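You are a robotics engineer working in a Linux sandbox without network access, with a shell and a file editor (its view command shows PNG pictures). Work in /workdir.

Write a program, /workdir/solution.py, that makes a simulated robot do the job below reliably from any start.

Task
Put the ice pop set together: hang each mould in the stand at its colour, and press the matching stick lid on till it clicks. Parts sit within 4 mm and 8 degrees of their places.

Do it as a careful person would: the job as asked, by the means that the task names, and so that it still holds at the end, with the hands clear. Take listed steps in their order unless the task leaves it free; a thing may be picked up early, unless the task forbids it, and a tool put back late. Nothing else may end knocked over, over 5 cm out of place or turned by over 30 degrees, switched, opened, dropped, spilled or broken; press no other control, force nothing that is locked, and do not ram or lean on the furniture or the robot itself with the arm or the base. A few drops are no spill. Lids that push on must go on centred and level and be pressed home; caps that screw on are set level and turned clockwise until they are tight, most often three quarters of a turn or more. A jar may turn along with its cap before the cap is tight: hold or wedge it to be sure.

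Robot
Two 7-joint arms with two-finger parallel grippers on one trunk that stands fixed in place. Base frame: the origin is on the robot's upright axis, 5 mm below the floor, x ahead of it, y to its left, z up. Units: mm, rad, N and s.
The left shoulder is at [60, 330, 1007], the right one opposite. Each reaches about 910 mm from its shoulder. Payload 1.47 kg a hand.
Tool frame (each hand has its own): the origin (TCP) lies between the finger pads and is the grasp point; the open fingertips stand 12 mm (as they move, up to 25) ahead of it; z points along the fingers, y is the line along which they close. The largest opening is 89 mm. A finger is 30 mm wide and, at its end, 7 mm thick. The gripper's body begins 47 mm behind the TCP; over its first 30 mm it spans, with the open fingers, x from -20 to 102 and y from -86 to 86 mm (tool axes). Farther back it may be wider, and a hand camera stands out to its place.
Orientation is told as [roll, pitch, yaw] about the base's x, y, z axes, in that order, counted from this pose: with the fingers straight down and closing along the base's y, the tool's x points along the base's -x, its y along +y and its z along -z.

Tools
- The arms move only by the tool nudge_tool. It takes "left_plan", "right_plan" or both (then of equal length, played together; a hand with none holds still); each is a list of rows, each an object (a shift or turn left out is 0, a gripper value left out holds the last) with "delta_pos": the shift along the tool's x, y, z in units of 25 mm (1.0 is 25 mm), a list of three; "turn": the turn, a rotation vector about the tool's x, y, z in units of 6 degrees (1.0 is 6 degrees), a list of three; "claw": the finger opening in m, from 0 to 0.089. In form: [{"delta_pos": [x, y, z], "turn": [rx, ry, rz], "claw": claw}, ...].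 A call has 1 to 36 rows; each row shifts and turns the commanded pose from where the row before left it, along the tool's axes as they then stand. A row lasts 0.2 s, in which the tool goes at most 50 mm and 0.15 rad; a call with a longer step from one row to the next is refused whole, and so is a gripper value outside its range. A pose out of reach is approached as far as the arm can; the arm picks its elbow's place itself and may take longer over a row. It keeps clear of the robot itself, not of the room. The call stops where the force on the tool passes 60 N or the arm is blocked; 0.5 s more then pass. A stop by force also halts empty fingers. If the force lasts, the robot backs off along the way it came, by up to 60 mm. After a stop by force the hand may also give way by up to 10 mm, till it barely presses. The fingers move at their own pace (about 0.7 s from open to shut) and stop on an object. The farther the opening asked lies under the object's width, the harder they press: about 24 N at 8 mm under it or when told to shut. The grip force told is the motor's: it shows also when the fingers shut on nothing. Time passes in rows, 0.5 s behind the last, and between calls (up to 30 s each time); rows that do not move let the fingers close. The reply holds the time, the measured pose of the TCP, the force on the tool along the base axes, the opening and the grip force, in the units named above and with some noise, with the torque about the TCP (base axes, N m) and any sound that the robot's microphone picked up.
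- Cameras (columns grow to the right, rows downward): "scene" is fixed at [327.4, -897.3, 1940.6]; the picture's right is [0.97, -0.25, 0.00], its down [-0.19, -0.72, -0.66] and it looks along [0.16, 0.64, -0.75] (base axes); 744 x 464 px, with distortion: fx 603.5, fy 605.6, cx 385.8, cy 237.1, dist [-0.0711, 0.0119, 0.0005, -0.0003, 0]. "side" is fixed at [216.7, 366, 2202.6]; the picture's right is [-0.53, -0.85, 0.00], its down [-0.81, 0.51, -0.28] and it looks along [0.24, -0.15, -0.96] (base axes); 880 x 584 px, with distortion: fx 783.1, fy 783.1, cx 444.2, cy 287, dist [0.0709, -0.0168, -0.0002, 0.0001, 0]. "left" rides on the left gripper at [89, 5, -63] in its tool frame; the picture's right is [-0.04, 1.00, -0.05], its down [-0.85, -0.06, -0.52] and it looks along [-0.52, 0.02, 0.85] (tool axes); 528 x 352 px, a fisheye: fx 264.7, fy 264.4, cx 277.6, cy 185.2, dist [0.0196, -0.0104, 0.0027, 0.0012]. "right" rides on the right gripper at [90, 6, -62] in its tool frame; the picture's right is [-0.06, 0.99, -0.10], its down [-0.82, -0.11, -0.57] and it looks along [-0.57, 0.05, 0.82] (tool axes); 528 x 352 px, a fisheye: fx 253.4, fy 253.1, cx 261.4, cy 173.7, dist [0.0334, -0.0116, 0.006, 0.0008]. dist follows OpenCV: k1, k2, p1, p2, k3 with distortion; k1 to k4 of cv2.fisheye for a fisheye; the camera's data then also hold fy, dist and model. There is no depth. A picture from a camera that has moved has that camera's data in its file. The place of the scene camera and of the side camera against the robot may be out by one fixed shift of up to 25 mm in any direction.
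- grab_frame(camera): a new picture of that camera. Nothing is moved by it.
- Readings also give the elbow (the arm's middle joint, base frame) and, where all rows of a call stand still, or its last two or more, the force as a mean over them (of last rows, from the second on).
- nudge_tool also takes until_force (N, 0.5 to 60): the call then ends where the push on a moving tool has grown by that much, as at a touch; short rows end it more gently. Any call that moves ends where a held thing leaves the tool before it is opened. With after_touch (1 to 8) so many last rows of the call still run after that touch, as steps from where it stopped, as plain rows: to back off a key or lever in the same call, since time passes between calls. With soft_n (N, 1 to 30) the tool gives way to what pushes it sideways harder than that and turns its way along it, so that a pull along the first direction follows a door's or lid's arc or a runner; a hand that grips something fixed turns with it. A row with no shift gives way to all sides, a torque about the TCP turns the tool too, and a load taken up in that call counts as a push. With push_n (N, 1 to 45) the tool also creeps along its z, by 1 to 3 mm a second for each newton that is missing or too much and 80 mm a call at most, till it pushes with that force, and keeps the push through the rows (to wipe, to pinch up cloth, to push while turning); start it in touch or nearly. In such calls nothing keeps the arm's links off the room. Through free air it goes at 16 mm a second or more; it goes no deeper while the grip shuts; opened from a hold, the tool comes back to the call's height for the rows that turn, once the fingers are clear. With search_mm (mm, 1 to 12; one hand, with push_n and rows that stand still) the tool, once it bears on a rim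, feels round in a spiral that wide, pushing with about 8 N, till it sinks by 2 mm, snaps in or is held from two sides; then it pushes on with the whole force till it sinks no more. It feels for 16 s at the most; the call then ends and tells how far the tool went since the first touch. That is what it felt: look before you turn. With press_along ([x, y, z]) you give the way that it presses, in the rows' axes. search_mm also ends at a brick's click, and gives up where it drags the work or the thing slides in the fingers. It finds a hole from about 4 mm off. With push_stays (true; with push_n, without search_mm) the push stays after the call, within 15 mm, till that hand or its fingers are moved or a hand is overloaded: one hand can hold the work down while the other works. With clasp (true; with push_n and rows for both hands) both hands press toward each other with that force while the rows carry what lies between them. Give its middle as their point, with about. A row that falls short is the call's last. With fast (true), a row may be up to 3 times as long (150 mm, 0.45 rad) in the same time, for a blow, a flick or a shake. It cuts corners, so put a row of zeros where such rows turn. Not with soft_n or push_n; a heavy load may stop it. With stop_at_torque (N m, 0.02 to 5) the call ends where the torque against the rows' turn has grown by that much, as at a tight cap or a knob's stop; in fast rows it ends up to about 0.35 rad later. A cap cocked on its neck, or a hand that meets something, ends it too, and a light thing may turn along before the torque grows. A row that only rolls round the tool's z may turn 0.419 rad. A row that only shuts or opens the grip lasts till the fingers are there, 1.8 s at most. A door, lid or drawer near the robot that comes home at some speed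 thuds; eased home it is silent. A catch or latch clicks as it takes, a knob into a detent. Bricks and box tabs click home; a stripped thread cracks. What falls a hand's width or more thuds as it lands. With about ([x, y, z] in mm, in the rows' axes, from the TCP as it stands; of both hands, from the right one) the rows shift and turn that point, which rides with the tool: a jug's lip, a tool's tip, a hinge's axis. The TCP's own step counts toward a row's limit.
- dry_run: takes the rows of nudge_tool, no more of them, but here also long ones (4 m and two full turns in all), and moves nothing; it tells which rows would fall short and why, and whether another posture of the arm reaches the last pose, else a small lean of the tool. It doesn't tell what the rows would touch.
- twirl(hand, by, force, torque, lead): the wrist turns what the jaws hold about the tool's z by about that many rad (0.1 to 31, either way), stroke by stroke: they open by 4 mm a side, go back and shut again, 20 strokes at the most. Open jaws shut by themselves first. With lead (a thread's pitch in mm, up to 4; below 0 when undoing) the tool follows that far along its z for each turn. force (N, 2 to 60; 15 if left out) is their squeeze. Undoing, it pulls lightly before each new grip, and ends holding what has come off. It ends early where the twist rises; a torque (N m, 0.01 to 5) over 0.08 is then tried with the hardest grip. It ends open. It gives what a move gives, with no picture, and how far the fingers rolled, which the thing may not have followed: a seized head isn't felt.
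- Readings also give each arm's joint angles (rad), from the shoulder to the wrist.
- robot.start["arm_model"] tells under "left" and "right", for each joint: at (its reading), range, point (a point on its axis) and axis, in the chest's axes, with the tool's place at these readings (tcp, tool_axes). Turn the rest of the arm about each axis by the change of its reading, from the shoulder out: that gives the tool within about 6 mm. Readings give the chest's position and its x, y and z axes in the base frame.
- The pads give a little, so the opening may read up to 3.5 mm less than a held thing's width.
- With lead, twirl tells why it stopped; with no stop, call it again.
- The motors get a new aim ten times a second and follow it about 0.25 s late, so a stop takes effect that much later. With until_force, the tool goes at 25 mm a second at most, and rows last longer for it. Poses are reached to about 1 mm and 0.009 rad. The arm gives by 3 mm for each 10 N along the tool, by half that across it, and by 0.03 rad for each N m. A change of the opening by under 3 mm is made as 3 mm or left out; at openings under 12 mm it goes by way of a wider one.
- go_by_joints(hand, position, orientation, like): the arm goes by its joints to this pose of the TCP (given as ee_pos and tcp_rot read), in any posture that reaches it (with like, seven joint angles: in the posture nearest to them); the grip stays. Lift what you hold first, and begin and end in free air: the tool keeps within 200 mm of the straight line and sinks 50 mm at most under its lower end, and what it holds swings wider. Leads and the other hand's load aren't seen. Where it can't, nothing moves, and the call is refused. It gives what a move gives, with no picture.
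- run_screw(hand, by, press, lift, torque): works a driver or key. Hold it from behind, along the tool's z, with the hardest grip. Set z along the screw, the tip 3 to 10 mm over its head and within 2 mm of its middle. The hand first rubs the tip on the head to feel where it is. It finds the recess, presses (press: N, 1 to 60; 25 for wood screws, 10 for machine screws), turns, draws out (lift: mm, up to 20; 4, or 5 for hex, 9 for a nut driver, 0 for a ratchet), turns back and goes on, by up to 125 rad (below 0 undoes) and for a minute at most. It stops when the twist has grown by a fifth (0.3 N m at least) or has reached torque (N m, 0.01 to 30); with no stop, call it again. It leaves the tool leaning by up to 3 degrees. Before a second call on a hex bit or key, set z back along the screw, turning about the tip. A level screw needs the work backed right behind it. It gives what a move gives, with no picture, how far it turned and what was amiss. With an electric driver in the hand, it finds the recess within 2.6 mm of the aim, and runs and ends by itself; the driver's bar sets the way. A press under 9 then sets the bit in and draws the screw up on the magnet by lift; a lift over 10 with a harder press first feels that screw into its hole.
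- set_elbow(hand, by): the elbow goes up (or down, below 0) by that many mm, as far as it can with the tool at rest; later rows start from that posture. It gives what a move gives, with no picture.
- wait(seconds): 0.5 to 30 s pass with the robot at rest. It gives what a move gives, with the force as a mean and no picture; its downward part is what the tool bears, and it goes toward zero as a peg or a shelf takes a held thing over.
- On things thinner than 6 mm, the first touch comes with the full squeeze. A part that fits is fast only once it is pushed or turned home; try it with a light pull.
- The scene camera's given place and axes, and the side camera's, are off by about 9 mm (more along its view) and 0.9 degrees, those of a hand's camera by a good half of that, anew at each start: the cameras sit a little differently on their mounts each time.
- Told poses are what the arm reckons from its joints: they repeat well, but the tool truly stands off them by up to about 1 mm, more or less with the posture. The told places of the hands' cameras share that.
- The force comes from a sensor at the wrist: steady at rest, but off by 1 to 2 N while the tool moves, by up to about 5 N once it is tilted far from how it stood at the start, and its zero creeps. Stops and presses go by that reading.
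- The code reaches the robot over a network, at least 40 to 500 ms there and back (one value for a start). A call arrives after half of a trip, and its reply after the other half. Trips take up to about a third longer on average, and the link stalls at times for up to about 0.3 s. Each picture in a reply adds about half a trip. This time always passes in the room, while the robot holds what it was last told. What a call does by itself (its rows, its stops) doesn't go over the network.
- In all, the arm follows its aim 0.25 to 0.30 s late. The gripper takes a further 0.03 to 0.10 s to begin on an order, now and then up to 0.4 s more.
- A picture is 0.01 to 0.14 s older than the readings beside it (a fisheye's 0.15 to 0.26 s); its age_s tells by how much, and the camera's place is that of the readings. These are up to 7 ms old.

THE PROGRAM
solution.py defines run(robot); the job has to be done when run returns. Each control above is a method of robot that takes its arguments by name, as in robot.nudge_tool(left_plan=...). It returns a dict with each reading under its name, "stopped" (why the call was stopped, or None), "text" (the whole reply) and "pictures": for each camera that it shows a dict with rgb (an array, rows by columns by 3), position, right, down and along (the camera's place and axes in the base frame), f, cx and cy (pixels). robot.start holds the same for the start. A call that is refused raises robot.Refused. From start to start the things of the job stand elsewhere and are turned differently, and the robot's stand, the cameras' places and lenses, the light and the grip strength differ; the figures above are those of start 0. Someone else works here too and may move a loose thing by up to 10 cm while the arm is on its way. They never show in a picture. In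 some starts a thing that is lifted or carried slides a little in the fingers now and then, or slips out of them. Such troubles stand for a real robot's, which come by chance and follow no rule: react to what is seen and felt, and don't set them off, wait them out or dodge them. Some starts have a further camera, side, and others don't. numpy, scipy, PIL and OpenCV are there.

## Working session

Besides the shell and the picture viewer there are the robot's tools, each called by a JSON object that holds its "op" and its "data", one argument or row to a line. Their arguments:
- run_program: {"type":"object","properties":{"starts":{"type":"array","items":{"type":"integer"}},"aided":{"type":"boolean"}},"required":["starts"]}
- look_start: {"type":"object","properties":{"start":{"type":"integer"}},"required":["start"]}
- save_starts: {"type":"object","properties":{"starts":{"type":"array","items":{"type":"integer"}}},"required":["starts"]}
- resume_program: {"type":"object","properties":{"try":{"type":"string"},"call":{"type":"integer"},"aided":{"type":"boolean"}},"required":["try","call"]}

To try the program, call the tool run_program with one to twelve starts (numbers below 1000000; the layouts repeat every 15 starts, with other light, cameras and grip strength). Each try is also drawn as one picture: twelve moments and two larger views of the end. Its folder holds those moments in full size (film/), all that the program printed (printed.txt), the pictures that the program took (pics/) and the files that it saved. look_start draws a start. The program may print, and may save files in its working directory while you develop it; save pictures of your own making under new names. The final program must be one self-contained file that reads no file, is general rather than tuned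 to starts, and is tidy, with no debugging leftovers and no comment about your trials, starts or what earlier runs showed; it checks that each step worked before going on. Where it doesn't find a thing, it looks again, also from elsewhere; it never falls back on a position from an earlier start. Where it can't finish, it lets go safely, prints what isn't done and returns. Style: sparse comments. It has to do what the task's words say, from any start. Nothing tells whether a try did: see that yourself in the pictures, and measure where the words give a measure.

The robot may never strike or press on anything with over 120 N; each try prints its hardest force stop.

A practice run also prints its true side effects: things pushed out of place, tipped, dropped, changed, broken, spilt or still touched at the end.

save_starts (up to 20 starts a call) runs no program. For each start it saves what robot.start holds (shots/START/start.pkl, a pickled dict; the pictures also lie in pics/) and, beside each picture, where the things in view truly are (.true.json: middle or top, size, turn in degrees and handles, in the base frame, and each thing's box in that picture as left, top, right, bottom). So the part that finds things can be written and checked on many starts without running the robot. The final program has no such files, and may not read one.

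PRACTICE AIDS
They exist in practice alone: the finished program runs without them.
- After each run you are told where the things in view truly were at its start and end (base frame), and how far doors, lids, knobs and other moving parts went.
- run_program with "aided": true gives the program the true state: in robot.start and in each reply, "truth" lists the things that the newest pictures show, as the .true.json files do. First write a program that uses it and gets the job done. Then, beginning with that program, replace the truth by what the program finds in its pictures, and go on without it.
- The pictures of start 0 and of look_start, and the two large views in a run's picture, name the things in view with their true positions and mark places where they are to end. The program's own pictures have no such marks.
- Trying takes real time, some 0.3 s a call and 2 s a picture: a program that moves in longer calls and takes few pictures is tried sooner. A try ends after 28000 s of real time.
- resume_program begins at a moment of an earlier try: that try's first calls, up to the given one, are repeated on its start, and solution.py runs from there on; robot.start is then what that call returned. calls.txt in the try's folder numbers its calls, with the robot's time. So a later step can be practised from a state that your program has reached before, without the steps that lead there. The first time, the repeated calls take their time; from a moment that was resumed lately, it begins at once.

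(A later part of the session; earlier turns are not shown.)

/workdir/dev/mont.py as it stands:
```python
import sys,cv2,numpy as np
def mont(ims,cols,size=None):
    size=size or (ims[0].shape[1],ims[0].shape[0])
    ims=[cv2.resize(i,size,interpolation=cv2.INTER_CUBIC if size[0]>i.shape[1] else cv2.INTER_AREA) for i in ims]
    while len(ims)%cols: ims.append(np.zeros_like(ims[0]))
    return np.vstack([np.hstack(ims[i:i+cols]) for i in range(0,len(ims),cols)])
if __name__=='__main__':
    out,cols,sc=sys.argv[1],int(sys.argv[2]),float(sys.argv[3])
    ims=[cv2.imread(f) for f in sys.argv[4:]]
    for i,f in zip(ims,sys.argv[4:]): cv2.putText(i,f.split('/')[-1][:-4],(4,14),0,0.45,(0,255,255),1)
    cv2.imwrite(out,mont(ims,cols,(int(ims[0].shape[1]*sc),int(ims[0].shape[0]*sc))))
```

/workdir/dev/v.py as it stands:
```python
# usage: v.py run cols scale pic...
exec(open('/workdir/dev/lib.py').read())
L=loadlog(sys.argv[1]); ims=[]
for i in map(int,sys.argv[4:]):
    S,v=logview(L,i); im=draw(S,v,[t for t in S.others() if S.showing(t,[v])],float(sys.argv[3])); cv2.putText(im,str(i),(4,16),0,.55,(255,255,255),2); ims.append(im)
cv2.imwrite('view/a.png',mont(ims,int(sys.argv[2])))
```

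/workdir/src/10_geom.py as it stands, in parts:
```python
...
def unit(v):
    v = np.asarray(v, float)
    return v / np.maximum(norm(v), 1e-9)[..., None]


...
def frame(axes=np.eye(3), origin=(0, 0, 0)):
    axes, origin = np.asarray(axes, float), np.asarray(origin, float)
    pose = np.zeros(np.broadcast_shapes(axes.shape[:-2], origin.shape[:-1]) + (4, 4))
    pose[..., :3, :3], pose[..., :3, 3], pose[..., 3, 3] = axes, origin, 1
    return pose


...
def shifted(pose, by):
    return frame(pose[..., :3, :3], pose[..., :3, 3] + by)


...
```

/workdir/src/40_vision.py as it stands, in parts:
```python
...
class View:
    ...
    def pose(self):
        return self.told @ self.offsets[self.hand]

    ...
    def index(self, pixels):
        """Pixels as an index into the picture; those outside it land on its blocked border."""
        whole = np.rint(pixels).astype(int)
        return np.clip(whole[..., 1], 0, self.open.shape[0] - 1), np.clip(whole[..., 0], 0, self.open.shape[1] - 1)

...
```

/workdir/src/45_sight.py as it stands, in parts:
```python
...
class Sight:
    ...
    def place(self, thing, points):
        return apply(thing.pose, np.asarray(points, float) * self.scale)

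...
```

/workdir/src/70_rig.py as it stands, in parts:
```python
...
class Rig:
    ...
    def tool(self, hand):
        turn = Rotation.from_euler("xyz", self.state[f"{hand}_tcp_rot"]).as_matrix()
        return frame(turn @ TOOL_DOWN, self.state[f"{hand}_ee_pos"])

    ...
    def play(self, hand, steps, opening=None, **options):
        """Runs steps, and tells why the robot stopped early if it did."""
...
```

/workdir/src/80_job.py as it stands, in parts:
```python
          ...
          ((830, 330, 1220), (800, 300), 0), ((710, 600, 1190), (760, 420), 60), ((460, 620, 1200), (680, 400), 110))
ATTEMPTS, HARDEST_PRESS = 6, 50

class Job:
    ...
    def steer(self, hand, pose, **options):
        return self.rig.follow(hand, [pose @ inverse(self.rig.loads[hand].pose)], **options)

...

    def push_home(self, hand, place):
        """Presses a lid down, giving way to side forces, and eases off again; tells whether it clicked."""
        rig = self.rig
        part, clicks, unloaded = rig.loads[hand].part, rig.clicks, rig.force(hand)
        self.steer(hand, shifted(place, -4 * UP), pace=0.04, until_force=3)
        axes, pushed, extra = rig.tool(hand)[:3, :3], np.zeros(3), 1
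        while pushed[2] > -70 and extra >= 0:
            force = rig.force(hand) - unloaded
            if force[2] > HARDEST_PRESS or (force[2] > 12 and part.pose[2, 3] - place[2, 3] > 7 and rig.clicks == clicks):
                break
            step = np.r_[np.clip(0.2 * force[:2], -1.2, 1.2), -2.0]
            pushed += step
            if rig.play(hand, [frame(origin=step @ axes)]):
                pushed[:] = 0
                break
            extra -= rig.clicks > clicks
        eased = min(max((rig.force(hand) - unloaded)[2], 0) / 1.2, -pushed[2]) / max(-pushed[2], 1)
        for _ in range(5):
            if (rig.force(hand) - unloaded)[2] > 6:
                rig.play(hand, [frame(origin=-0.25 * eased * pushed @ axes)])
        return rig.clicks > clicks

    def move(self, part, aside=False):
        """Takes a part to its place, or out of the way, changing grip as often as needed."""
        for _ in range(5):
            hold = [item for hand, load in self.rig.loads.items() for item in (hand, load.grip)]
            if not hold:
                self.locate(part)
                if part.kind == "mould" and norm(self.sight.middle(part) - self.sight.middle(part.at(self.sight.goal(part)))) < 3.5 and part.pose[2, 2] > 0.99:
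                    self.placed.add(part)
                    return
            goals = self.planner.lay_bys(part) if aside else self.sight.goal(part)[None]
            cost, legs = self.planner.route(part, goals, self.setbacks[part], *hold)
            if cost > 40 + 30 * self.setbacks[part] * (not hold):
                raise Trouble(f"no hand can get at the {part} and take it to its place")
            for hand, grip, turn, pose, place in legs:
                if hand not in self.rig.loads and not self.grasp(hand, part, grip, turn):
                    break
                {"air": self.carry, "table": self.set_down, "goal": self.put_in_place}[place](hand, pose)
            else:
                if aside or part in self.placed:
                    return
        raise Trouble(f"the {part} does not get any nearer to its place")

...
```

```bash
cd /workdir && python3 - <<'E'
import re
p='src/80_job.py'; s=open(p).read()
a=s.index("    def push_home"); b=s.index("    def move(self")
s=s[:a]+'''    def push_home(self, hand, place):
        """Feels out the line on which a lid takes no side force and presses it along that; tells whether it clicked."""
        rig = self.rig
        part, clicks, unloaded = rig.loads[hand].part, rig.clicks, rig.force(hand)
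        self.steer(hand, shifted(place, -4 * UP), pace=0.04, until_force=3)
        axes, pushed, force, more = rig.tool(hand)[:3, :3], np.zeros(3), np.zeros(3), HARDEST_PRESS
        while pushed[2] > -27 and more > 20:
            step = np.r_[np.clip(0.25 * force[:2], -1.5, 1.5), -3]
            pushed += step
            rig.play(hand, [frame(origin=step @ axes)])
            force = rig.force(hand) - unloaded
            astray = force[2] > 12 and part.pose[2, 3] - place[2, 3] > 7
            more = 5 if astray or rig.clicks > clicks else max(HARDEST_PRESS - force[2], 5)
        step = 2 * unit(pushed + 0.25 * force * [1, 1, 0]) @ axes
        rig.play(hand, [frame(origin=step)] * 26, until_force=more)
        for _ in range(12):
            if (rig.force(hand) - unloaded)[2] > 7:
                rig.play(hand, [frame(origin=-2 * step)])
        return rig.clicks > clicks

'''+s[b:]
s=s.replace("ATTEMPTS, HARDEST_PRESS = 6, 50","ATTEMPTS, HARDEST_PRESS = 6, 48")
open(p,'w').write(s)
E
N=$(grep -n -m1 '>>> Setback' runs/011_start117/log.txt | cut -d: -f1); sed -n "$((N-6)),\$p" runs/011_start117/log.txt | grep -v -E "seated|confirm stand|locate stand" | head -90 | cut -c1-170
```

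```text
[64 p18 t123]      green lid [ 717.5 -202.1  804.1] tilt 0 m0.81 err[1.5 0.9 0.1 0.9 0. ]
[64 p18 t123]      pink lid [712.4 -83.4 804.2] tilt 0 m0.92 err[1.4 1.6 0.2 0.9 0. ]
[70 p20 t133] locate orange mould [613.3 536.5 779.5] tilt 0 m0.92 err[0.3 0.5 0.5 0.4 0. ]
[70 p20 t133] ROUTE orange mould 1.4 [('left', 'E30', 'goal')]
[73 p21 t137] confirm orange mould True 0.98 [-1.2 -0.4  0.1  0.   0.  -1. ] err[-0.4 -0.5  0.6 -0.6  0. ]
[76 p21 t143] closed 54.0 [-0.3  0.3  0.1]
[77 p21 t145] >>> Setback: the orange mould slipped out of the left hand.
[86 p24 t158] FIND orange mould [657.  578.1 751.1] tilt 82 m0.66 err[ 1.   0.1  1.1  0.  -1.9]
[86 p24 t158] locate orange mould [657.  578.1 751.1] tilt 82 m0.66 err[ 1.   0.1  1.1  0.  -1.9]
[86 p24 t158] ROUTE orange mould 9.3 [('left', 'E80', 'table')]
[89 p25 t165] confirm orange mould True 0.56 [ 0.  -0.1  0.3  1.4  0.  -0.5] err[ 2.  -0.5  1.1 -1.4 -1.9]
[92 p25 t171] closed 54.0 [ 0.  -0.1  0.2]
[94 p26 t173] inspect 1 True  [(0.79, 145)] [ 1.3 -0.7 -0.6 -0.4 -2.2 -1. ] err[1.2 1.4 0.5 2.  0.2]
[96 p26 t177] STOP stopped in row 15 (left hand): the arm was blocked (forearm on something outside); the commanded pose is now the measured one
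[96 p26 t177] >>> Setback: the left hand cannot get to where it is needed.
[96 p26 t177] ROUTE orange mould 7.9 [('left', 'E82', 'table')]
[98 p26 t180] STOP stopped in row 5 (left hand): the arm was blocked (forearm on something outside); the commanded pose is now the measured one
[98 p26 t180] >>> Setback: the left hand cannot get to where it is needed.
[100 p26 t182] STOP stopped in row 4 (left hand): the arm was blocked (forearm on something outside); the commanded pose is now the measured one
[102 p26 t183] STOP stopped in row 4 (left hand): the arm was blocked (forearm on something outside); the commanded pose is now the measured one
[104 p26 t184] STOP stopped in row 4 (left hand): the arm was blocked (forearm on something outside); the commanded pose is now the measured one
[104 p26 t184] ROUTE orange mould 9.3 [('left', 'E82', 'table')]
[107 p27 t188] inspect 1 True  [(0.79, 145)] [ 0.1 -0.4 -0.  -0.1 -0.  -0.3] err[-0.2  1.1  1.8  0.4  0.5]
[117 p29 t204] locate orange mould [620.5 539.1 779.7] tilt 0 m0.93 err[ 0.5  0.1  0.7 -0.1  0. ]
[117 p29 t204] ROUTE orange mould 1.8 [('left', 'E-40', 'goal')]
[120 p30 t207] confirm orange mould True 0.97 [-0.2 -0.1 -0.  -0.  -0.  -0.1] err[ 0.7  0.   0.7 -0.2  0. ]
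[123 p30 t212] closed 54.0 [ 0.6 -0.4  0.7]
[125 p31 t215] inspect 1 True  [(0.79, 110)] [ 0.1 -0.3  0.1  0.1 -0.1 -0. ] err[ 0.4  0.1  0.1 -0.1  0.1]
[131 p33 t225] inspect 2 True  [(0.85, 110), (0.77, 297)] [-0.1  0.3 -0.   0.1 -0.1 -0. ] err[ 0.4  0.   0.5 -0.6  0.2]
[134 p33 t234] hang True [ 0.5  0.3  0.3  0.3  0.4 -0.1] [-0.7  0.2  1.1]
[146 p37 t253] locate purple mould [559.2 448.6 779.8] tilt 0 m0.92 err[ 1.2  1.6  0.8 -0.   0. ]
[146 p37 t253] ROUTE purple mould 1.1 [('left', 'E20', 'goal')]
[149 p38 t257] confirm purple mould True 0.98 [-0.1  0.8 -0.1 -0.   0.  -0.7] err[ 0.4  1.4  0.7 -0.7  0. ]
[152 p38 t263] closed 54.0 [-0.2 -0.4  0.5]
[154 p39 t266] inspect 1 True  [(0.86, 145)] [ 0.3  0.5  0.1  0.  -0.  -0.1] err[0.6 0.7 0.1 0.2 0. ]
[160 p41 t276] inspect 2 True  [(0.47, 145), (0.61, 297)] [-0.2 -0.   0.1 -0.2  0.2  0.9] err[ 0.8  0.7 -0.1 -3.7 -0.7]
[163 p41 t285] hang True [-0.2 -1.2  0.2 -0.4 -0.2  0.1] [0.6 0.2 1.3]
[175 p45 t302] locate green mould [711.8 440.5 779.5] tilt 0 m0.93 err[-0.2  1.5  0.5  0.5  0. ]
[175 p45 t302] ROUTE green mould 0.6 [('left', 'F10', 'goal')]
[178 p46 t305] confirm green mould True 0.85 [-0.6 -0.   0.1 -0.  -0.   0.1] err[-0.6  1.1  0.6  0.6  0. ]
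[181 p46 t310] closed 28.0 [-0.3 -0.6  0.4]
[183 p47 t313] inspect 1 True  [(0.78, 141)] [-0.2 -0.1  0.  -0.   0.  -0. ] err[ 0.5  0.8  0.2  0.6 -1. ]
[185 p47 t316] >>> Setback: the green mould slipped out of the left hand.
[187 p47 t319] heard thud
[191 p49 t323] locate pink mould [550.8 173.8 779.5] tilt 0 m0.92 err[0.8 0.8 0.5 0.5 0. ]
[191 p49 t323] ROUTE pink mould 0.5 [('left', 'F-10', 'goal')]
[194 p50 t328] confirm pink mould True 0.98 [ 0.3  0.2  0.1  0.   0.  -0.8] err[ 0.4  0.6  0.6 -0.2  0. ]
[197 p50 t333] closed 28.0 [0.  0.  0.4]
[199 p51 t336] inspect 1 True  [(0.86, 131)] [ 0.4  0.3 -0.3 -0.  -0.  -0. ] err[ 0.6  0.8  0.3 -0.3  0.1]
[205 p53 t344] inspect 2 True  [(0.73, 131), (0.79, 297)] [-0.1 -0.1  0.6  0.1  0.1  0.1] err[0.5 0.8 0.5 0.2 0.1]
[208 p53 t353] hang True [ 0.2 -0.1  0.4 -0.1 -0.1  0.2] [-0.1 -0.2  0.6]
[223 p58 t378] FIND green mould [760.9 336.  749.4] tilt 85 m0.88 err[ 0.9  1.  -0.6 -1.4  0.6]
[229 p60 t388] locate green mould [760.9 336.5 750.3] tilt 83 m0.88 err[ 0.9  1.5  0.3  0.  -1.2]
[229 p60 t388] locate green mould [760.9 336.5 750.3] tilt 83 m0.88 err[ 0.9  1.5  0.3  0.  -1.2]
[229 p60 t388] ROUTE green mould 41.6 [('left', 'T90', 'air'), ('right', 'E60', 'goal')]
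[232 p61 t393] confirm green mould True 0.92 [ 0.   0.6  0.2 -0.1  0.   0.1] err[ 0.7  2.2  0.3  0.2 -1.2]
[235 p61 t398] >>> Setback: the fingers met something on their way to the green mould.
[256 p68 t426] locate green mould [760.7 336.2 750.2] tilt 83 m0.82 err[ 0.7  1.2  0.2  0.  -1.3]
[256 p68 t426] ROUTE green mould 38.8 [('left', 'T90', 'air'), ('right', 'E60', 'goal')]
[259 p69 t431] confirm green mould True 0.9 [-0.   0.3  0.  -0.4 -0.   0.1] err[ 0.4  1.7  0.2  0.4 -1.3]
[262 p69 t436] >>> Setback: the fingers met something on their way to the green mould.
[283 p76 t463] locate green mould [760.7 336.8 750.5] tilt 83 m0.85 err[ 0.7  1.8  0.5 -0.2 -1.3]
[283 p76 t463] ROUTE green mould 29.3 [('left', 'T90', 'air'), ('right', 'E60', 'goal')]
[286 p77 t468] confirm green mould True 0.85 [ 0.  -0.3  0.1 -0.8 -0.   0.2] err[ 0.6  2.1  0.5  0.5 -1.3]
[289 p77 t473] >>> Setback: the fingers met something on their way to the green mould.
[310 p84 t500] locate green mould [760.7 336.4 750.6] tilt 82 m0.84 err[ 0.7  1.4  0.6 -0.1 -1.6]
[310 p84 t500] ROUTE green mould 28.6 [('left', 'T90', 'air'), ('right', 'F50', 'table')]
[313 p85 t506] confirm green mould True 0.88 [-0.  -0.  -0.2 -0.5  0.   0.1] err[ 0.5  1.6  0.6  0.4 -1.6]
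[316 p85 t511] >>> Setback: the fingers met something on their way to the green mould.
[337 p92 t539] locate green mould [760.5 337.  751. ] tilt 82 m0.85 err[ 0.5  2.   1.  -0.1 -1.7]
[337 p92 t539] ROUTE green mould 16.7 [('left', 'T-90', 'air'), ('right', 'F20', 'table')]
[340 p93 t548] confirm green mould True 0.71 [-0.1 -0.4  0.   1.2  0.2  0.1] err[ 1.   0.8  0.9 -1.2 -1.5]
[343 p93 t553] >>> Setback: the fingers met something on their way to the green mould.
[351 p95 t569] locate orange lid [ 714.8 -143.9  804.2] tilt 0 m0.81 err[0.8 0.1 0.2 1.6 0. ]
[351 p95 t569] ROUTE orange lid 2.0 [('left', 'E40', 'goal')]
[356 p96 t581] confirm orange lid True 0.81 [ 0.3  0.2  0.2 -0.  -0.  -1. ] err[0.6 0.4 0.3 0.6 0. ]
[359 p96 t586] closed 23.2 [-0.1  0.   0.2]
[361 p97 t592] inspect 1 True  [(0.64, 140)] [-0.3  0.1 -0.1 -0.  -0.1 -0.1] err[ 0.6  0.5 -0.5  0.6  0.2]
[367 p99 t602] inspect 2 True  [(0.5, 139), (0.78, 297)] [-0.6 -0.1  0.2 -0.1 -0.1  0.1] err[0.3 1.  0.7 0.7 0.3]
[371 p101 t607] inspect 2 True  [(0.64, 139), (0.4, 343)] [ 0.1  0.4 -0.2 -0.1  0.   0.2] err[1.1 0.8 0.8 0.3 0.1]
[386 p101 t626] heard snap
[392 p101 t632] press True 2.1:1/1 2.0:5/1 1.9:9/2 1.7:11/2 1.4:15/4 1.2:17/3 0.9:20/3 0.1:23/1* 0.2:15/1* 0.4:7/1*
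[402 p103 t647] locate purple lid [749.3  42.3 749. ] tilt 77 m0.91 err[ 1.3  0.3  0.   0.4 -1. ]
[402 p103 t647] ROUTE purple lid 1.8 [('left', 'E40', 'goal')]
[405 p104 t652] confirm purple lid True 0.98 [-0.2  0.8 -0.2  0.4  0.1 -0.5] err[ 1.1 -0.5  0.2 -0.1 -0.9]
[408 p104 t658] closed 23.2 [-0.7  0.2  0.5]
[410 p105 t662] inspect 1 True  [(0.69, 139)] [-0.  -0.  -0.  -0.   0.  -0.2] err[ 0.9 -0.2  0.1 -0.1 -0.9]
[416 p107 t674] inspect 2 True  [(0.66, 139), (0.62, 298)] [-0.4 -0.3  0.5  0.1 -0.2 -0.1] err[ 0.2  1.  -1.  -0.3 -0.7]
[420 p109 t679] inspect 2 True  [(0.72, 139), (0.29, 334)] [-0.2  0.   0.   0.   0.  -0. ] err[ 1.1  0.7 -0.7 -0.3 -0.8]
[441 p109 t704] heard snap
```

```bash
cd /workdir && export OMP_NUM_THREADS=1; python3 dev/v.py 011_start117 3 0.8 58 59 60 61 93 25 >/dev/null 2>&1 || (cat dev/v.py); cat src/60_plan.py
```

```text
# ---------------------------------------------------------------- planning

PLAY, STANDOFF = 17, 50


class Grip:
    """A way to hold a part: the tool's pose in the part's frame. A final grip can put it in its place."""

    def __init__(self, pose, width, cost=0.0, final=False):
        self.pose, self.width, self.cost, self.final = pose, width, cost, final
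        self.opening = width + PLAY
        self.lean = np.degrees(np.arccos(np.clip(-pose[2, 2], -1, 1)))
        self.spheres = hand_spheres(self.opening)
        radii = self.spheres[:, 3]
        small, large = self.spheres[(radii < 2) | (abs(radii - 8.5) < 1)], self.spheres[(radii > 10) & (radii < 40)]
        self.spheres[radii < 7, 2] += tip_ahead(width) - tip_ahead(self.opening)
        self.swept = np.concatenate([self.spheres, *(some - [0, 0, back, 0] for some, count in ((small, 5), (large, 2))
                                                     for back in np.linspace(STANDOFF, 0, count, endpoint=False))])


def list_grips(kind, scale):
    def make(axis, lean, width, cost, depth, floor=None, height=None):
        sin, cos, sideways = np.sin(np.radians(lean)), np.cos(np.radians(lean)), np.cross(UP, axis)
        z = sideways * sin - UP * cos
        beyond = min(depth - 15 * abs(cos), (11 if kind == "mould" or floor is None else 7) * ramp(abs(lean), 0, 40))
        tip = height * scale - beyond * cos / abs(sin) if floor is None else floor + 15 * abs(sin)
        origin = sideways * np.sign(lean) * beyond + UP * tip - z * tip_ahead(width * scale)
        return Grip(frame(np.stack([np.cross(axis, z), axis, z], 1), origin), width * scale, cost, floor is not None)

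    def by_rim(axis, side):
        width = (PLUG + TRAY) * scale
        origin = EY * (11.5 * scale + 17.5) + side * (tip_ahead(width) - 6)
        return Grip(frame(np.stack([np.cross(side, axis), axis, -side], 1), origin), width, 3)

    def both(*values):
        return [sign * value for value in values for sign in (1, -1)]

    if kind == "mould":
        floor = COLLAR_TOP * scale + 1.5
        return ([make(EX, lean, 27.2, 0, 99, floor) for lean in range(-40, 81, 10)]
                + [make(EY, lean, 51.6, 0.5, 99, floor) for lean in range(-40, 81, 10)]
                + [make(EY, lean, 51.6, 2.5, 11, floor) for lean in (70, 80)]
                + [make(EY, lean, 50, 0.5, 10, height=36) for lean in both(65, 75, 90, 105)])
    floor = TRAY * scale + 3
    return ([make(EX, lean, 8.2, 0, 99, floor) for lean in range(-90, 91, 10)]
            + [make(EY, lean, 22.6, 0.3, 99, floor) for lean in range(-80, 81, 10)]
            + [make(EY, lean, 22.6, cost, depth, floor) for lean in both(30, 40, 50, 60, 70)
               for cost, depth in ((1, 11), (3, 6))]
            + [make(EY, lean, 60.3, 0.5, 13, height=1) for lean in both(55, 70, 90, 110, 125)]
            + [make(EY, lean, 13, cost, depth, height=-30) for lean in both(80, 100, 125, 150)
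               for cost, depth in ((1, 14), (2.5, 7))]
            + [by_rim(axis, side) for axis in both(UP) for side in both(EX)])


@cache
def clash(a, b):
    """The cost of two hands holding a part at once, with the second grip either way round."""
    if a.final == b.final:
        return np.inf, np.inf
    first = np.c_[apply(a.pose, a.spheres[:, :3]), a.spheres[:, 3]]
    clear = apart(apply(np.array(either_way(frame())) @ b.pose, b.spheres[:, :3]), b.spheres[:, 3], first)
    return np.where(clear > 5, 2 * ramp(clear, 14, 5), np.inf)


class Planner:
    """Chooses hands, grips, places to change grip at, viewpoints and paths."""

    def __init__(self, sight, arms):
        self.sight, self.arms, self.clutter = sight, arms, None

    def prepare(self, views):
        sight = self.sight
        self.clutter = Clutter(sight, views)
        self.grips = {kind: list_grips(kind, sight.scale) for kind in ("mould", "lid")}
        feet = np.concatenate([sight.place(thing, thing.shape.marks)[:, :2] for thing in sight.others()])
        self.area = cv2.convexHull(feet.astype(np.float32))

    def clearance(self, points, skip, within=110):
        clear = np.full(points.shape[:-1], 130.0)
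        for thing in self.sight.others(skip):
            corners = self.sight.place(thing, thing.shape.skin)
            near = ((points > corners.min(0) - within) & (points < corners.max(0) + within)).all(-1)
            clear[near] = np.minimum(clear[near], self.sight.distance(thing, points[near]))
        return clear

    def margins(self, centres, radii, skip, within):
        """How far each set of spheres stays from the things of the job, the table and the clutter."""
        margins = np.full((3, len(centres)), 999.0)
        if self.clutter:
            radii = radii + 6 * (radii > 10)
            margins[0] = (self.clearance(centres, skip, within + 30) - radii).min(-1, initial=99, where=radii < 45)
            margins[1] = (centres[..., 2] - radii).min(-1) - self.sight.table
            margins[2] = (self.clutter.distance(centres) - radii).min(-1)
        return margins

    def crowding(self, centres, radii, skip, spare=0):
        """A cost for each set of spheres that grows as they come near anything."""
        things, table, clutter = self.margins(centres, radii, skip, spare + 20) - spare
        return (3 * ramp(things, 7, 1) ** 2 + 3 * np.maximum(1 - things, 0)
                + ramp(table, 6, 2) + 8 * np.maximum(1.5 - table, 0)
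                + 2 * ramp(clutter, 25, 0) ** 2 + 0.3 * np.maximum(-clutter, 0))

    def rate(self, hand, part, poses, grips, in_air=False):
        """The cost of each grip on the part at each pose, either way round: [pose, way, grip]."""
        tools = np.stack(either_way(poses), 1)[:, :, None] @ np.array([grip.pose for grip in grips])
        shape, tools = tools.shape[:3], tools.reshape(-1, 4, 4)
        spheres, arm = np.array([grip.swept for grip in grips]), self.arms[hand]
        likely = (tools[:, 2, 2] < 0.1) & (SIDE[hand] * tools[:, 1, 2] < -0.45) if in_air else tools[:, 2, 2] < -0.1
        likely = np.flatnonzero(likely & (norm(tools[:, :3, 3] - 260 * tools[:, :3, 2] - arm.shoulder) < 740))
        costs = np.full(len(tools), np.inf)
        for batch in np.array_split(likely, 1 + len(likely) // 1000) if len(likely) else []:
            cost = arm.solve(tools[batch])[1]
            for nearby in (80 * UP, -STANDOFF * tools[batch, :3, 2]):
                cost = np.maximum(cost, arm.solve(shifted(tools[batch], nearby))[1] - 0.3)
            batch, cost = batch[np.isfinite(cost)], cost[np.isfinite(cost)]
            if len(batch):
                hands = spheres[batch % len(grips)]
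                costs[batch] = cost + self.crowding(apply(tools[batch], hands[..., :3]), hands[..., 3], part, 8 * in_air)
        return costs.reshape(shape)

    def lay_bys(self, part):
        """Poses on free parts of the table in which the part stays put."""
        sight = self.sight
        points = grid(range(400, 900, 20), range(-600, 601, 20), [sight.table + 25])
        inside = np.array([cv2.pointPolygonTest(self.area, (x, y), True) for x, y, _ in points])
        room = np.min([self.clearance(points + z * UP, part, 130) for z in (-20, 35)] + [self.clutter.distance(points)], 0)
        far = np.max([norm(points - arm.shoulder) for arm in self.arms.values()], 0)
        merit = room - 5 * np.maximum(80 - room, 0) - 0.3 * np.maximum(far - 700, 0) + 10 * np.minimum(inside - 15, 0)
        spots = []
        while len(spots) < 5 and (not spots or merit.max() > -40):
            spots.append(points[merit.argmax()])
            merit[norm(points - spots[-1]) < 120] = -np.inf
        tilt, turn = (78, 360) if part.kind == "lid" else (0, 180)
        turns = rot(np.radians(np.arange(0, turn, 22.5))[:, None] * UP) @ rot(np.radians(tilt) * EY)
        lowest = sight.scale * (part.shape.skin @ turns[0][2]).min()
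        return frame(turns, np.array(spots)[:, None] - (25 + lowest) * UP).reshape(-1, 4, 4)

    def meetings(self):
        """Poses in the air between the arms, to pass a part from hand to hand."""
        spots = grid([520, 620], [-70, 0, 70], self.sight.table + np.array([170, 240]))
        return frame(Rotation.random(720, random_state=0).as_matrix(), np.tile(spots, (60, 1)))

    def route(self, part, goals, setbacks=0, holder=None, held=None):
        """The cheapest way to one of the goals: its cost, and its legs up to where the part is next let go.

        A leg is (hand, grip, turn of the part's frame that the grip counts from, pose to reach, kind of place).
        A part that a holder has in a grip already gets another grip first."""
        grips = self.grips[part.kind] + ([held] if holder else [])
        placing = len(goals) == 1

        def rate(poses, in_air=False):
            return np.array([self.rate(hand, part, poses, grips, in_air) for hand in HANDS])

        def least(costs):
            return np.unravel_index(costs.argmin(), costs.shape)

        hold = np.array([grip.cost for grip in grips]) + setbacks * self.sight.random.random((2, len(grips)))
        lean = np.array([grip.lean if grip.final else np.inf for grip in grips]) / 45
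        twists = np.radians([0, 14, -14, 28, -28])
        turns = frame(rot(twists[:, None] * UP))
        start, end = rate(part.pose @ turns) + 22 * abs(twists)[:, None, None], rate(goals)
        if placing:
            end += 0.7 * lean ** 2 + 0.5 * lean ** 6 if part.kind == "lid" else 0.3 * lean ** 2
        if holder:
            start[:], end[..., -1] = np.inf, np.inf
            start[HANDS.index(holder), 0, 0, -1] = 0
        to_go = [hold + end.min((1, 2))]
        if (start + to_go[0][:, None, None]).min() > 6:
            lay_bys, meetings = self.lay_bys(part), self.meetings()
            clashes = np.array([[clash(a, b) for b in grips] for a in grips]).swapaxes(1, 2)
            on_table, in_air = rate(lay_bys), rate(meetings, True)
            passing = np.array([[(in_air[h, :, 0, g, None, None] + in_air[1 - h]).min(0) for g in range(len(grips))]
                                for h in (0, 1)]) + clashes + 5
            for _ in range(3):
                onward = (on_table + to_go[-1][:, None, None]).min((0, 2, 3))
                by_table = (on_table + onward[:, None, None]).min((1, 2)) + 5
                by_air = (passing + to_go[-1][::-1, None, None]).min((2, 3))
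                to_go.append(hold + np.minimum(by_table, by_air))
        totals = np.array([start + cost[:, None, None] for cost in to_go])
        changes, h, twist, way, g = least(totals)
        legs, turn = [], either_way(turns[twist])[way]
        while changes:
            by_air = passing[h, g] + to_go[changes - 1][1 - h]
            by_table = on_table[h, :, :, g] + (on_table + to_go[changes - 1][:, None, None]).min((0, 2, 3))[:, None] + 5
            if by_table.min() <= by_air.min():
                spot, turned = least(by_table)
                return totals.min(), legs + [(HANDS[h], grips[g], turn, either_way(lay_bys[spot])[turned], "table")]
            next_way, next_g = least(by_air)
            meeting = meetings[(in_air[h, :, 0, g] + in_air[1 - h, :, next_way, next_g]).argmin()]
            legs.append((HANDS[h], grips[g], turn, meeting, "air"))
            changes, h, turn, g = changes - 1, 1 - h, either_way(frame())[next_way], next_g
        spot, turned = least(end[h, :, :, g])
        return totals.min(), legs + [(HANDS[h], grips[g], turn, either_way(goals[spot])[turned], "goal" if placing else "table")]

    def way_out(self, hand, part, tool):
        """Tool poses that lift a part clear of what it stands in or lies against."""
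        sight = self.sight
        skin = sight.place(part, part.shape.skin)
        tops = [sight.place(other, other.shape.skin)[:, 2].max() for other in sight.others(part)
                if sight.distance(other, skin).min() < 25]
        rise = max(tops + [sight.table + 25]) + 15 - skin[:, 2].min()
        slides = [0 * UP]
        if part.pose[2, 2] < 0.9:
            slides += [rot(a * UP) @ [d, 0, 7] for d in (15, 40) for a in np.radians(np.arange(0, 360, 30))]
        spheres = hand_spheres(30)
        best = None
        for slide in slides:
            shifts = np.r_[np.linspace(0 * UP, slide, 4)[1:], np.linspace(slide, [*slide[:2], max(rise, 30)], 12)[1:]]
            poses = shifted(tool, shifts)
            cost = (ramp(self.clearance(skin + shifts[:, None], part).min(1), 5, -4).sum() + norm(slide) / 60
                    + 0.3 * self.crowding(apply(poses, spheres[:, :3]), spheres[:, 3], part).sum()
                    + 5 * np.isinf(self.arms[hand].solve(poses)[1]).sum())
            if best is None or cost < best[0]:
                best = cost, poses[[2, -1]]
        return best[1]

    def viewpoint(self, hand, mount, spheres, other, thing, centre, distance, taken, aside):
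        """A tool pose, clear of the other arm's spheres, from which the camera sees a place well and from a new side."""
        arm = self.arms[hand]
        outward = np.arctan2(*(centre - arm.shoulder)[1::-1])
        aim = rot(aside * EX) @ unit([-0.36, 0, 1])
        options = grid(np.radians([8, 25, 42, 55, 66]), outward + np.radians(np.arange(0, 360, 30)),
                       outward + np.array([-1.2, -0.6, 0, 0.6, 1.2]), distance * np.array([1, 1.3, 1.7, 2.3]))
        slant, bearing, side, away = options.T
        toward = np.c_[np.sin(slant) * np.cos(bearing), np.sin(slant) * np.sin(bearing), -np.cos(slant)]
        axes = rot(side[:, None] * UP) @ leaning(0, 0)
        axes, eyes = swing(axes @ aim, toward) @ axes, centre - toward * away[:, None]
        poses = frame(axes, eyes - axes @ mount[:3, 3])
        joints, costs = arm.solve(poses)
        costs = 1.5 * costs + 3 * away / distance + 0.3 * slant ** 2
        for eye in taken:
            costs += 4 * ramp(toward @ unit(centre - eye), np.cos(0.9), 1) + norm(eyes - eye) / 500 / len(taken)
        best = np.argsort(costs)[:400]
        _, limbs, girth = arm.forward(joints[best])
        centres, radii = np.concatenate([apply(poses[best], spheres[:, :3]), limbs], 1), np.r_[spheres[:, 3], girth]
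        room = apart(centres, radii, np.r_[other, other[other[:, 3] > 15] - [0, 0, 90, 0]])
        costs[best] += self.crowding(centres, radii, None, 30) + 20 * ramp(room, 70, 0) ** 2
        best = best[np.argsort(costs[best])[:80]]
        points = self.sight.place(thing, thing.shape.marks) - self.sight.middle(thing) + centre
        for i in best:
            costs[i] += 6 * (self.sight.hidden(points, thing, eyes[i]) | screened(points, other, eyes[i])).mean()
            costs[i] += 3 * ramp(self.clutter.distance(np.linspace(centre, eyes[i], 20)).min(), 25, 0)
        return poses[best[costs[best].argmin()]]

    def raised(self, hand, pose, level):
        """A pose lifted toward a level as far as the arm reaches, and drawn inward only if need be."""
        arm = self.arms[hand]
        inward = unit((arm.shoulder - pose[:3, 3]) * [1, 1, 0])
        share, back = grid([1, 0.8, 0.6, 0.4, 0.2, 0], [0, 0.2, 0.5]).T
        poses = shifted(pose, max(level - pose[2, 3], 0) * share[:, None] * (UP + back[:, None] * inward))
        return poses[np.isfinite(arm.solve(poses)[1]).argmax()]

    def crossing(self, hand, ends, tuck):
        """Poses between two others, at least as high as these, along which the joints turn evenly."""
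        arm = self.arms[hand]
        first, last = arm.solve(ends)[0]
        t = np.linspace(0, 1, 3 + int(norm(last - first) / 0.04))[:, None]
        poses = arm.forward(first + (last - first) * t)[0]
        poses = shifted(poses, np.c_[1 - t, t] @ (ends - poses[[0, -1]])[:, :3, 3])
        poses = shifted(poses, tuck * np.sin(np.pi * t) * unit(arm.shoulder - poses[:, :3, 3]))
        poses[:, 2, 3] = np.maximum(poses[:, 2, 3], np.c_[1 - t, t] @ ends[:, 2, 3])
        poses[[0, -1]] = ends
        return poses

    def path(self, hand, tool, target, spheres, load, other):
        """Three legs of tool poses (up, across, down) to a target, clear of things and of the other arm's spheres."""
        arm = self.arms[hand]
        low, high = sorted((tool[2, 3], target[2, 3]))
        levels = np.unique(np.minimum([low, low + 50, low + 100, high + 20, high + 70, high + 140, 1160], 1200))
        best = None
        for tuck, level in itertools.product((0, 70, 160), levels):
            vias = np.array([self.raised(hand, end, level) for end in (tool, target)])
            legs = [straight(tool, vias[0]), self.crossing(hand, vias, tuck), straight(vias[1], target)]
            poses = np.concatenate(legs)
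            joints, strain = arm.solve(poses)
            _, limbs, girth = arm.forward(joints)
            centres, radii = np.concatenate([apply(poses, spheres[:, :3]), limbs], 1), np.r_[spheres[:, 3], girth]
            things, table, clutter = self.margins(centres, radii, load, 45)
            risk = (ramp(things, 45, 10) ** 2 + 3 * np.maximum(10 - np.minimum(things, table), 0)
                    + 2 * ramp(clutter, 50, 0) ** 2 + 0.5 * np.maximum(-clutter, 0)
                    + 10 * ramp(apart(centres, radii, other), 40, -20) ** 2 + 0.5 * np.isinf(strain))
            lengths = norm(np.diff(centres[:, :len(spheres)], axis=0)).max(1)
            cost = lengths @ (risk[1:] + 0.05)
            if best is None or cost < best[0]:
                best = cost, legs, things
            if cost < 0.05 * lengths.sum() + 8:
                break
        if best[2].min() < min(best[2][0], best[2][-1], 3) - 3:
            raise Stuck(f"there is no clear way for the {hand} hand")
        return best[1]
```

View /workdir/view/a.png

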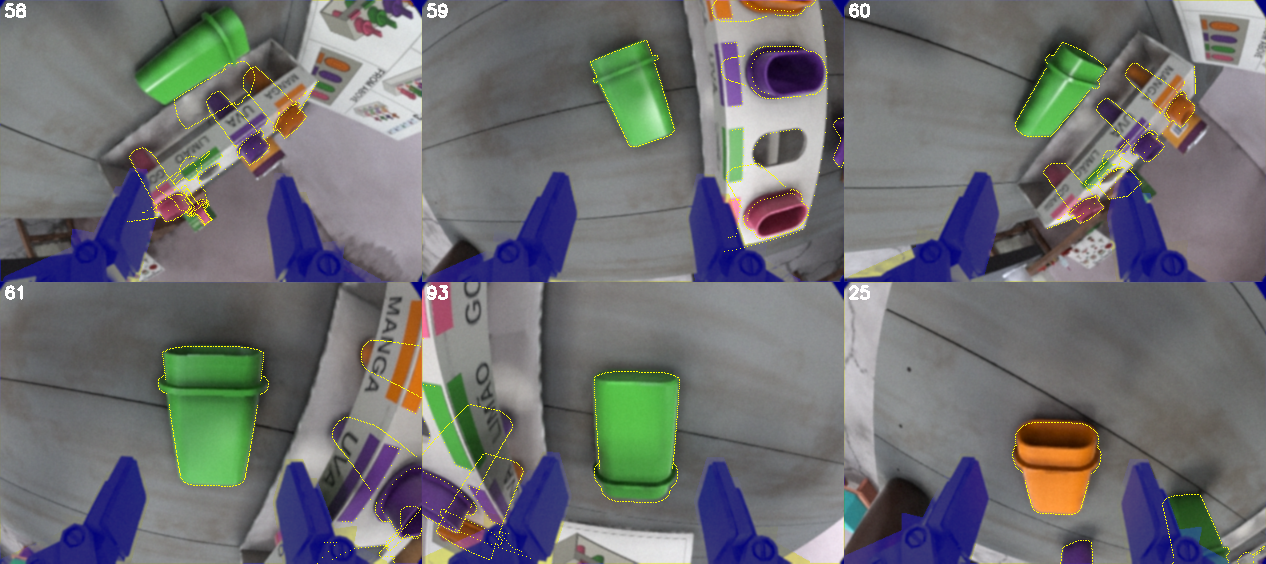

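View /workdir/runs/011_start117/film.png

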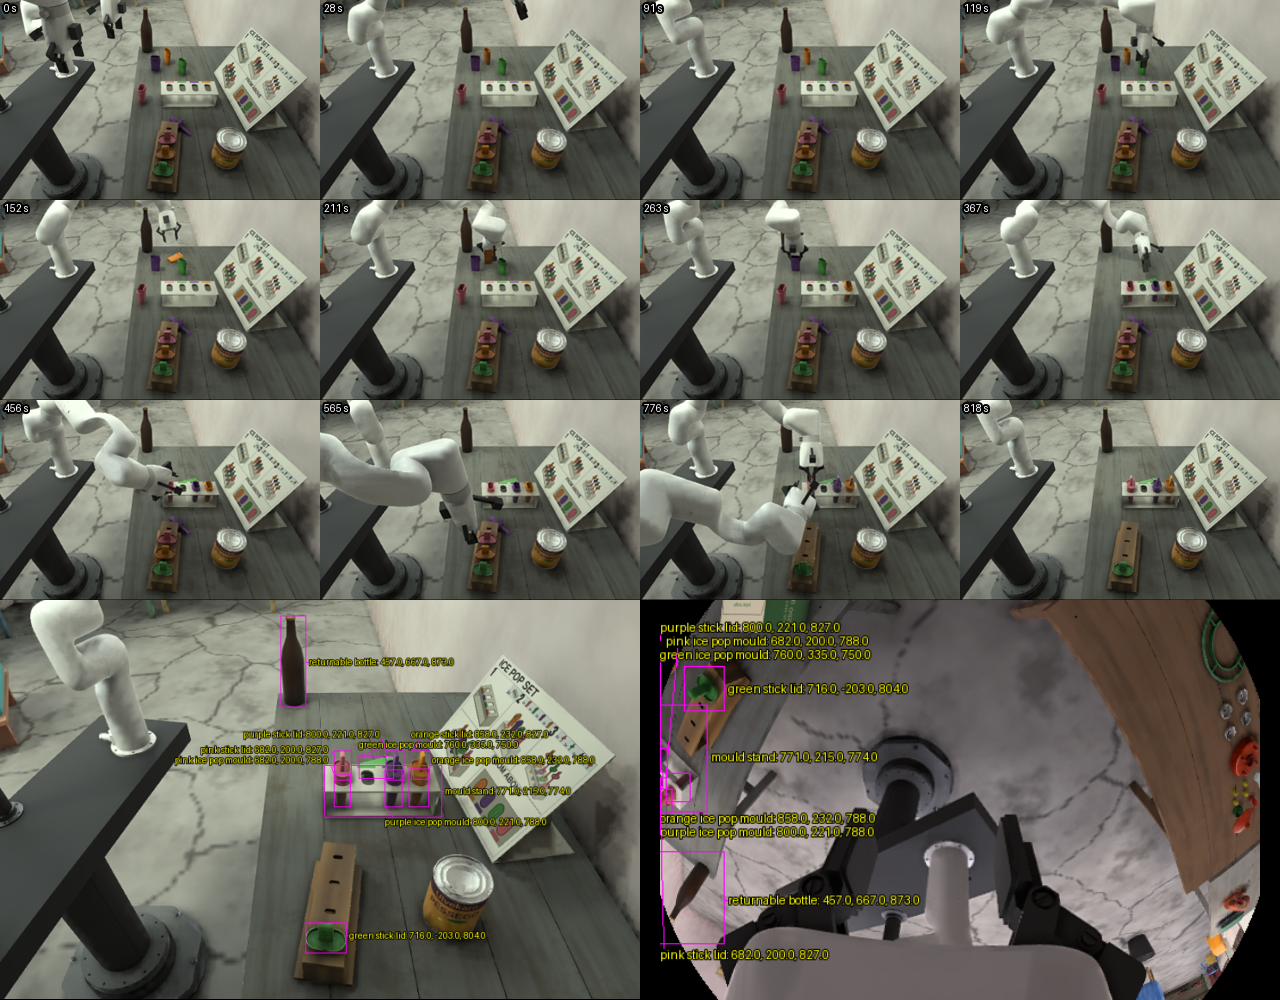

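```bash
cd /workdir && export OMP_NUM_THREADS=1; cat src/50_room.py; cat dev/lib.py | cut -c1-220
```

```text
# ---------------------------------------------------------------- what else stands on the table

class Clutter:
    """Space above the table that no picture shows to be empty."""

    CELL = 10

    def __init__(self, sight, views):
        self.corner = np.array([330, -850, sight.table + 15])
        xs, ys, zs = (c + self.CELL * np.arange(n) for c, n in zip(self.corner, (85, 171, 36)))
        floor, cells = grid(xs, ys, [sight.table]), grid(xs, ys, zs)
        bare, looked = np.zeros((2, len(floor)))
        empty, filled = np.zeros((2, len(cells)))
        for view in views:
            known = ndimage.maximum_filter(sight.covered(sight.others(), view), 9)
            plain = self.plain(view, sight, known)
            index = view.index(view.project(floor))
            bare += ((plain | known) & view.open)[index]
            looked += view.open[index]
            index, near = view.index(view.project(cells)), norm(cells - view.eye) < 800
            empty += (plain & view.open & ~known)[index] * near
            filled += (~plain & view.open & ~known)[index] * near
        top = ndimage.binary_opening(((bare > 0.75 * looked) & (bare > 2)).reshape(len(xs), -1), iterations=3)
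        table = np.zeros(top.shape, np.uint8)
        cv2.fillConvexPoly(table, cv2.convexHull(np.argwhere(top)[:, ::-1].astype(np.int32)), 1)
        for thing in sight.others():
            for x, y, _ in np.rint((sight.place(thing, thing.shape.skin) - self.corner) / self.CELL):
                cv2.circle(table, (int(y), int(x)), 4 if thing is sight.stand else 2, 0, -1)
        solid = ((filled > 2) & (empty < 0.34 * filled - 0.4)).reshape(*top.shape, -1) & (table > 0)[..., None]
        solid = ndimage.binary_opening(solid, np.ones((2, 2, 2)))
        solid &= ndimage.maximum_filter(solid[:, :, :8].any(2), 5)[..., None]
        pieces = ndimage.label(ndimage.maximum_filter(solid, (1, 1, 3)))[0]
        solid = np.isin(pieces, pieces[:, :, :8]) & (pieces > 0)
        solid = np.cumsum(solid[:, :, ::-1], 2)[:, :, ::-1] > 0
        solid[0, 0, 0] = True
        self.field = self.CELL * (ndimage.distance_transform_edt(~solid) - ndimage.distance_transform_edt(solid))

    @staticmethod
    def plain(view, sight, known):
        """Pixels that look like the bare table."""
        light = np.log(view.grey + 10)
        calm = ndimage.maximum_filter(light, 5) - ndimage.minimum_filter(light, 5) < 0.3
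        grey = (view.saturation < 0.17) & calm & view.open & ~known
        beside = grey & ndimage.maximum_filter(known, 41)
        usual = np.median(light[beside]) if beside.sum() > 500 else np.percentile(light[view.open], 35)
        for reach in (0.25, 0.25, 0.2, 0.2):
            weight = (grey & (abs(light - usual) < reach)).astype(np.float32)
            usual = (cv2.blur(light * weight, (101, 101)) + 0.01 * usual) / (cv2.blur(weight, (101, 101)) + 0.01)
        odd = (view.saturation > 0.2) | (light > usual + 0.25) | (light < usual - 0.6)
        odd = ndimage.binary_opening(odd, np.ones((2, 2))) | ndimage.binary_opening(~calm & ~known, np.ones((6, 6)))
        odd = cv2.morphologyEx(odd.astype(np.uint8), cv2.MORPH_CLOSE, np.ones((13, 13), np.uint8))
        return ndimage.maximum_filter(odd, 3) == 0

    def distance(self, points):
        at = (points - self.corner) / self.CELL
        inside = np.clip(at, 0, np.array(self.field.shape) - 1)
        return ndimage.map_coordinates(self.field, np.moveaxis(inside, -1, 0), order=1) + self.CELL * norm(at - inside)


import sys,glob,pickle,time,os
sys.path.insert(0,'/workdir/dev')
from mont import mont
for _f in sorted(glob.glob('/workdir/src/*.py')): exec(compile(open(_f).read(),_f,'exec'))
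np.set_printoptions(precision=2,suppress=True,linewidth=190)
def toolpose(r, h): return frame(Rotation.from_euler('xyz', r[h + '_tcp_rot']).as_matrix() @ TOOL_DOWN, r[h + '_ee_pos'])
def mkview(e,S): return View(e['reply']['pictures'][e['cam']],e['cam'],toolpose(e['last'],e['cam']),e['last'][e['cam']+'_gripper_width'],S.offsets)
def draw(S,v,things,sc=1.0):
    im=np.clip(v.rgb[...,::-1],0,255).astype(np.uint8); im[~v.open,0]=120
    im=cv2.resize(im,None,fx=sc,fy=sc)
    for t in things:
        if t is None or t.pose is None: continue
        for p,_,_ in (S.stand_outlines if t.kind=='stand' else S.silhouette)(t,v):
            for q in v.project(p): cv2.circle(im,tuple(np.rint((q+.5)*sc-.5).astype(int)),0,(0,255,255))
    return im
def tname(t): return {'stand':'mould stand','rest':'wooden lid rest','mould':t.colour+' ice pop mould','lid':t.colour+' stick lid'}[t.kind]
def terr(S,t,T):
    if t.pose is None or tname(t) not in T: return None
    g=T[tname(t)]; R=t.pose[:3,:3]; tilt=np.degrees(np.arccos(np.clip(R[2,2],-1,1)))
    yaw=np.degrees(np.arctan2(R[1,0],R[0,0])) if tilt<30 else np.degrees(np.arctan2(-R[0,1],R[1,1]))
    return np.r_[S.middle(t)-g['centre'],(yaw-g['yaw']+90)%180-90,tilt-g['tilt']]
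def loadfit(s):
    D=pickle.load(open(f'runs/005_start{s}/log.pkl','rb')); S=Sight()
    off,S.scale,S.table,ps=pickle.load(open(f'runs/005_start{s}/fit.pkl','rb')); S.offsets.update(off)
    for t,(p,o,l) in zip(S.things,ps): t.pose,t.order,t.base=p,o,l
    return D,S
def crop(S,v,t,c,mm=85,px=260,mask=True):
    u=v.project(np.array(c,float)); r=mm*v.focal[0]/norm(c-v.eye); k=px/2/r
    M=np.array([[k,0,px/2-k*u[0]],[0,k,px/2-k*u[1]]])
    im=np.clip(v.rgb[...,::-1]*1.4,0,255).astype(np.uint8); im[~v.open,0]=120
    im=cv2.warpAffine(im,M,(px,px))
    if mask:
        m=cv2.warpAffine(v.masks[t.colour].astype(np.uint8)*255,M,(px,px))>127; im[m&~ndimage.binary_erosion(m)]=(255,255,0)
    if t.pose is not None:
        for p,_,_ in (S.stand_outlines if t.kind=='stand' else S.silhouette)(t,v):
            h=S.hidden(p,t,v.eye)
            for q,hh in zip(v.project(p),h): cv2.circle(im,tuple(np.rint(M@np.r_[q,1]).astype(int)),1,(0,0,255) if hh else (0,255,255),-1)
    return im
def loadlog(run):
    run=glob.glob(f'/workdir/runs/{run}*')[-1] if not os.path.isdir(str(run)) else run
    return pickle.load(open(run+'/log.pkl','rb'))
def logview(L,i,S=None,state=None):
    "picture number i (1-based as in printed.txt); things as known at picture `state`"
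    e=L['pics'][i-1]; st=L['pics'][min((state or i),len(L['pics']))-1]
    if S is None:
        S=Sight(); S.offsets.update(st['cal'][0]); S.scale,S.table=st['cal'][1:]
        for t,(p,o,b) in zip(S.things,st['things']): t.pose,t.order,t.base=p,o,b
        S.placed.update(t for t in S.things if str(t) in st.get('placed',[]))
    p=dict(e['pic']); p['rgb']=cv2.imdecode(p['rgb'],1)
    v=View(p,e['hand'],e['tool'],e['opening'],S.offsets)
    if 'other' in e: v.block(e['other'])
    return S,v
def gname(g): return ('R' if abs(g.pose[2,1])>.5 else 'F' if abs(g.pose[0,1])>.5 else 'E' if g.final else 'T' if g.width>40 else 'S')+str(int(round(g.lean*np.sign(g.pose[2,0]+1e-6))))
def logplanner(L):
    S0,_=logview(L,19); P=Planner(S0,{h:Arm(L['start'],h) for h in HANDS}); P.prepare([logview(L,i,S0)[1] for i in range(1,13)]); return P
def short(S,name): return next(t for t in S.things if (t.kind[:2] if t.kind in('stand','rest') else t.colour[:2]+t.kind[0])==name)
```

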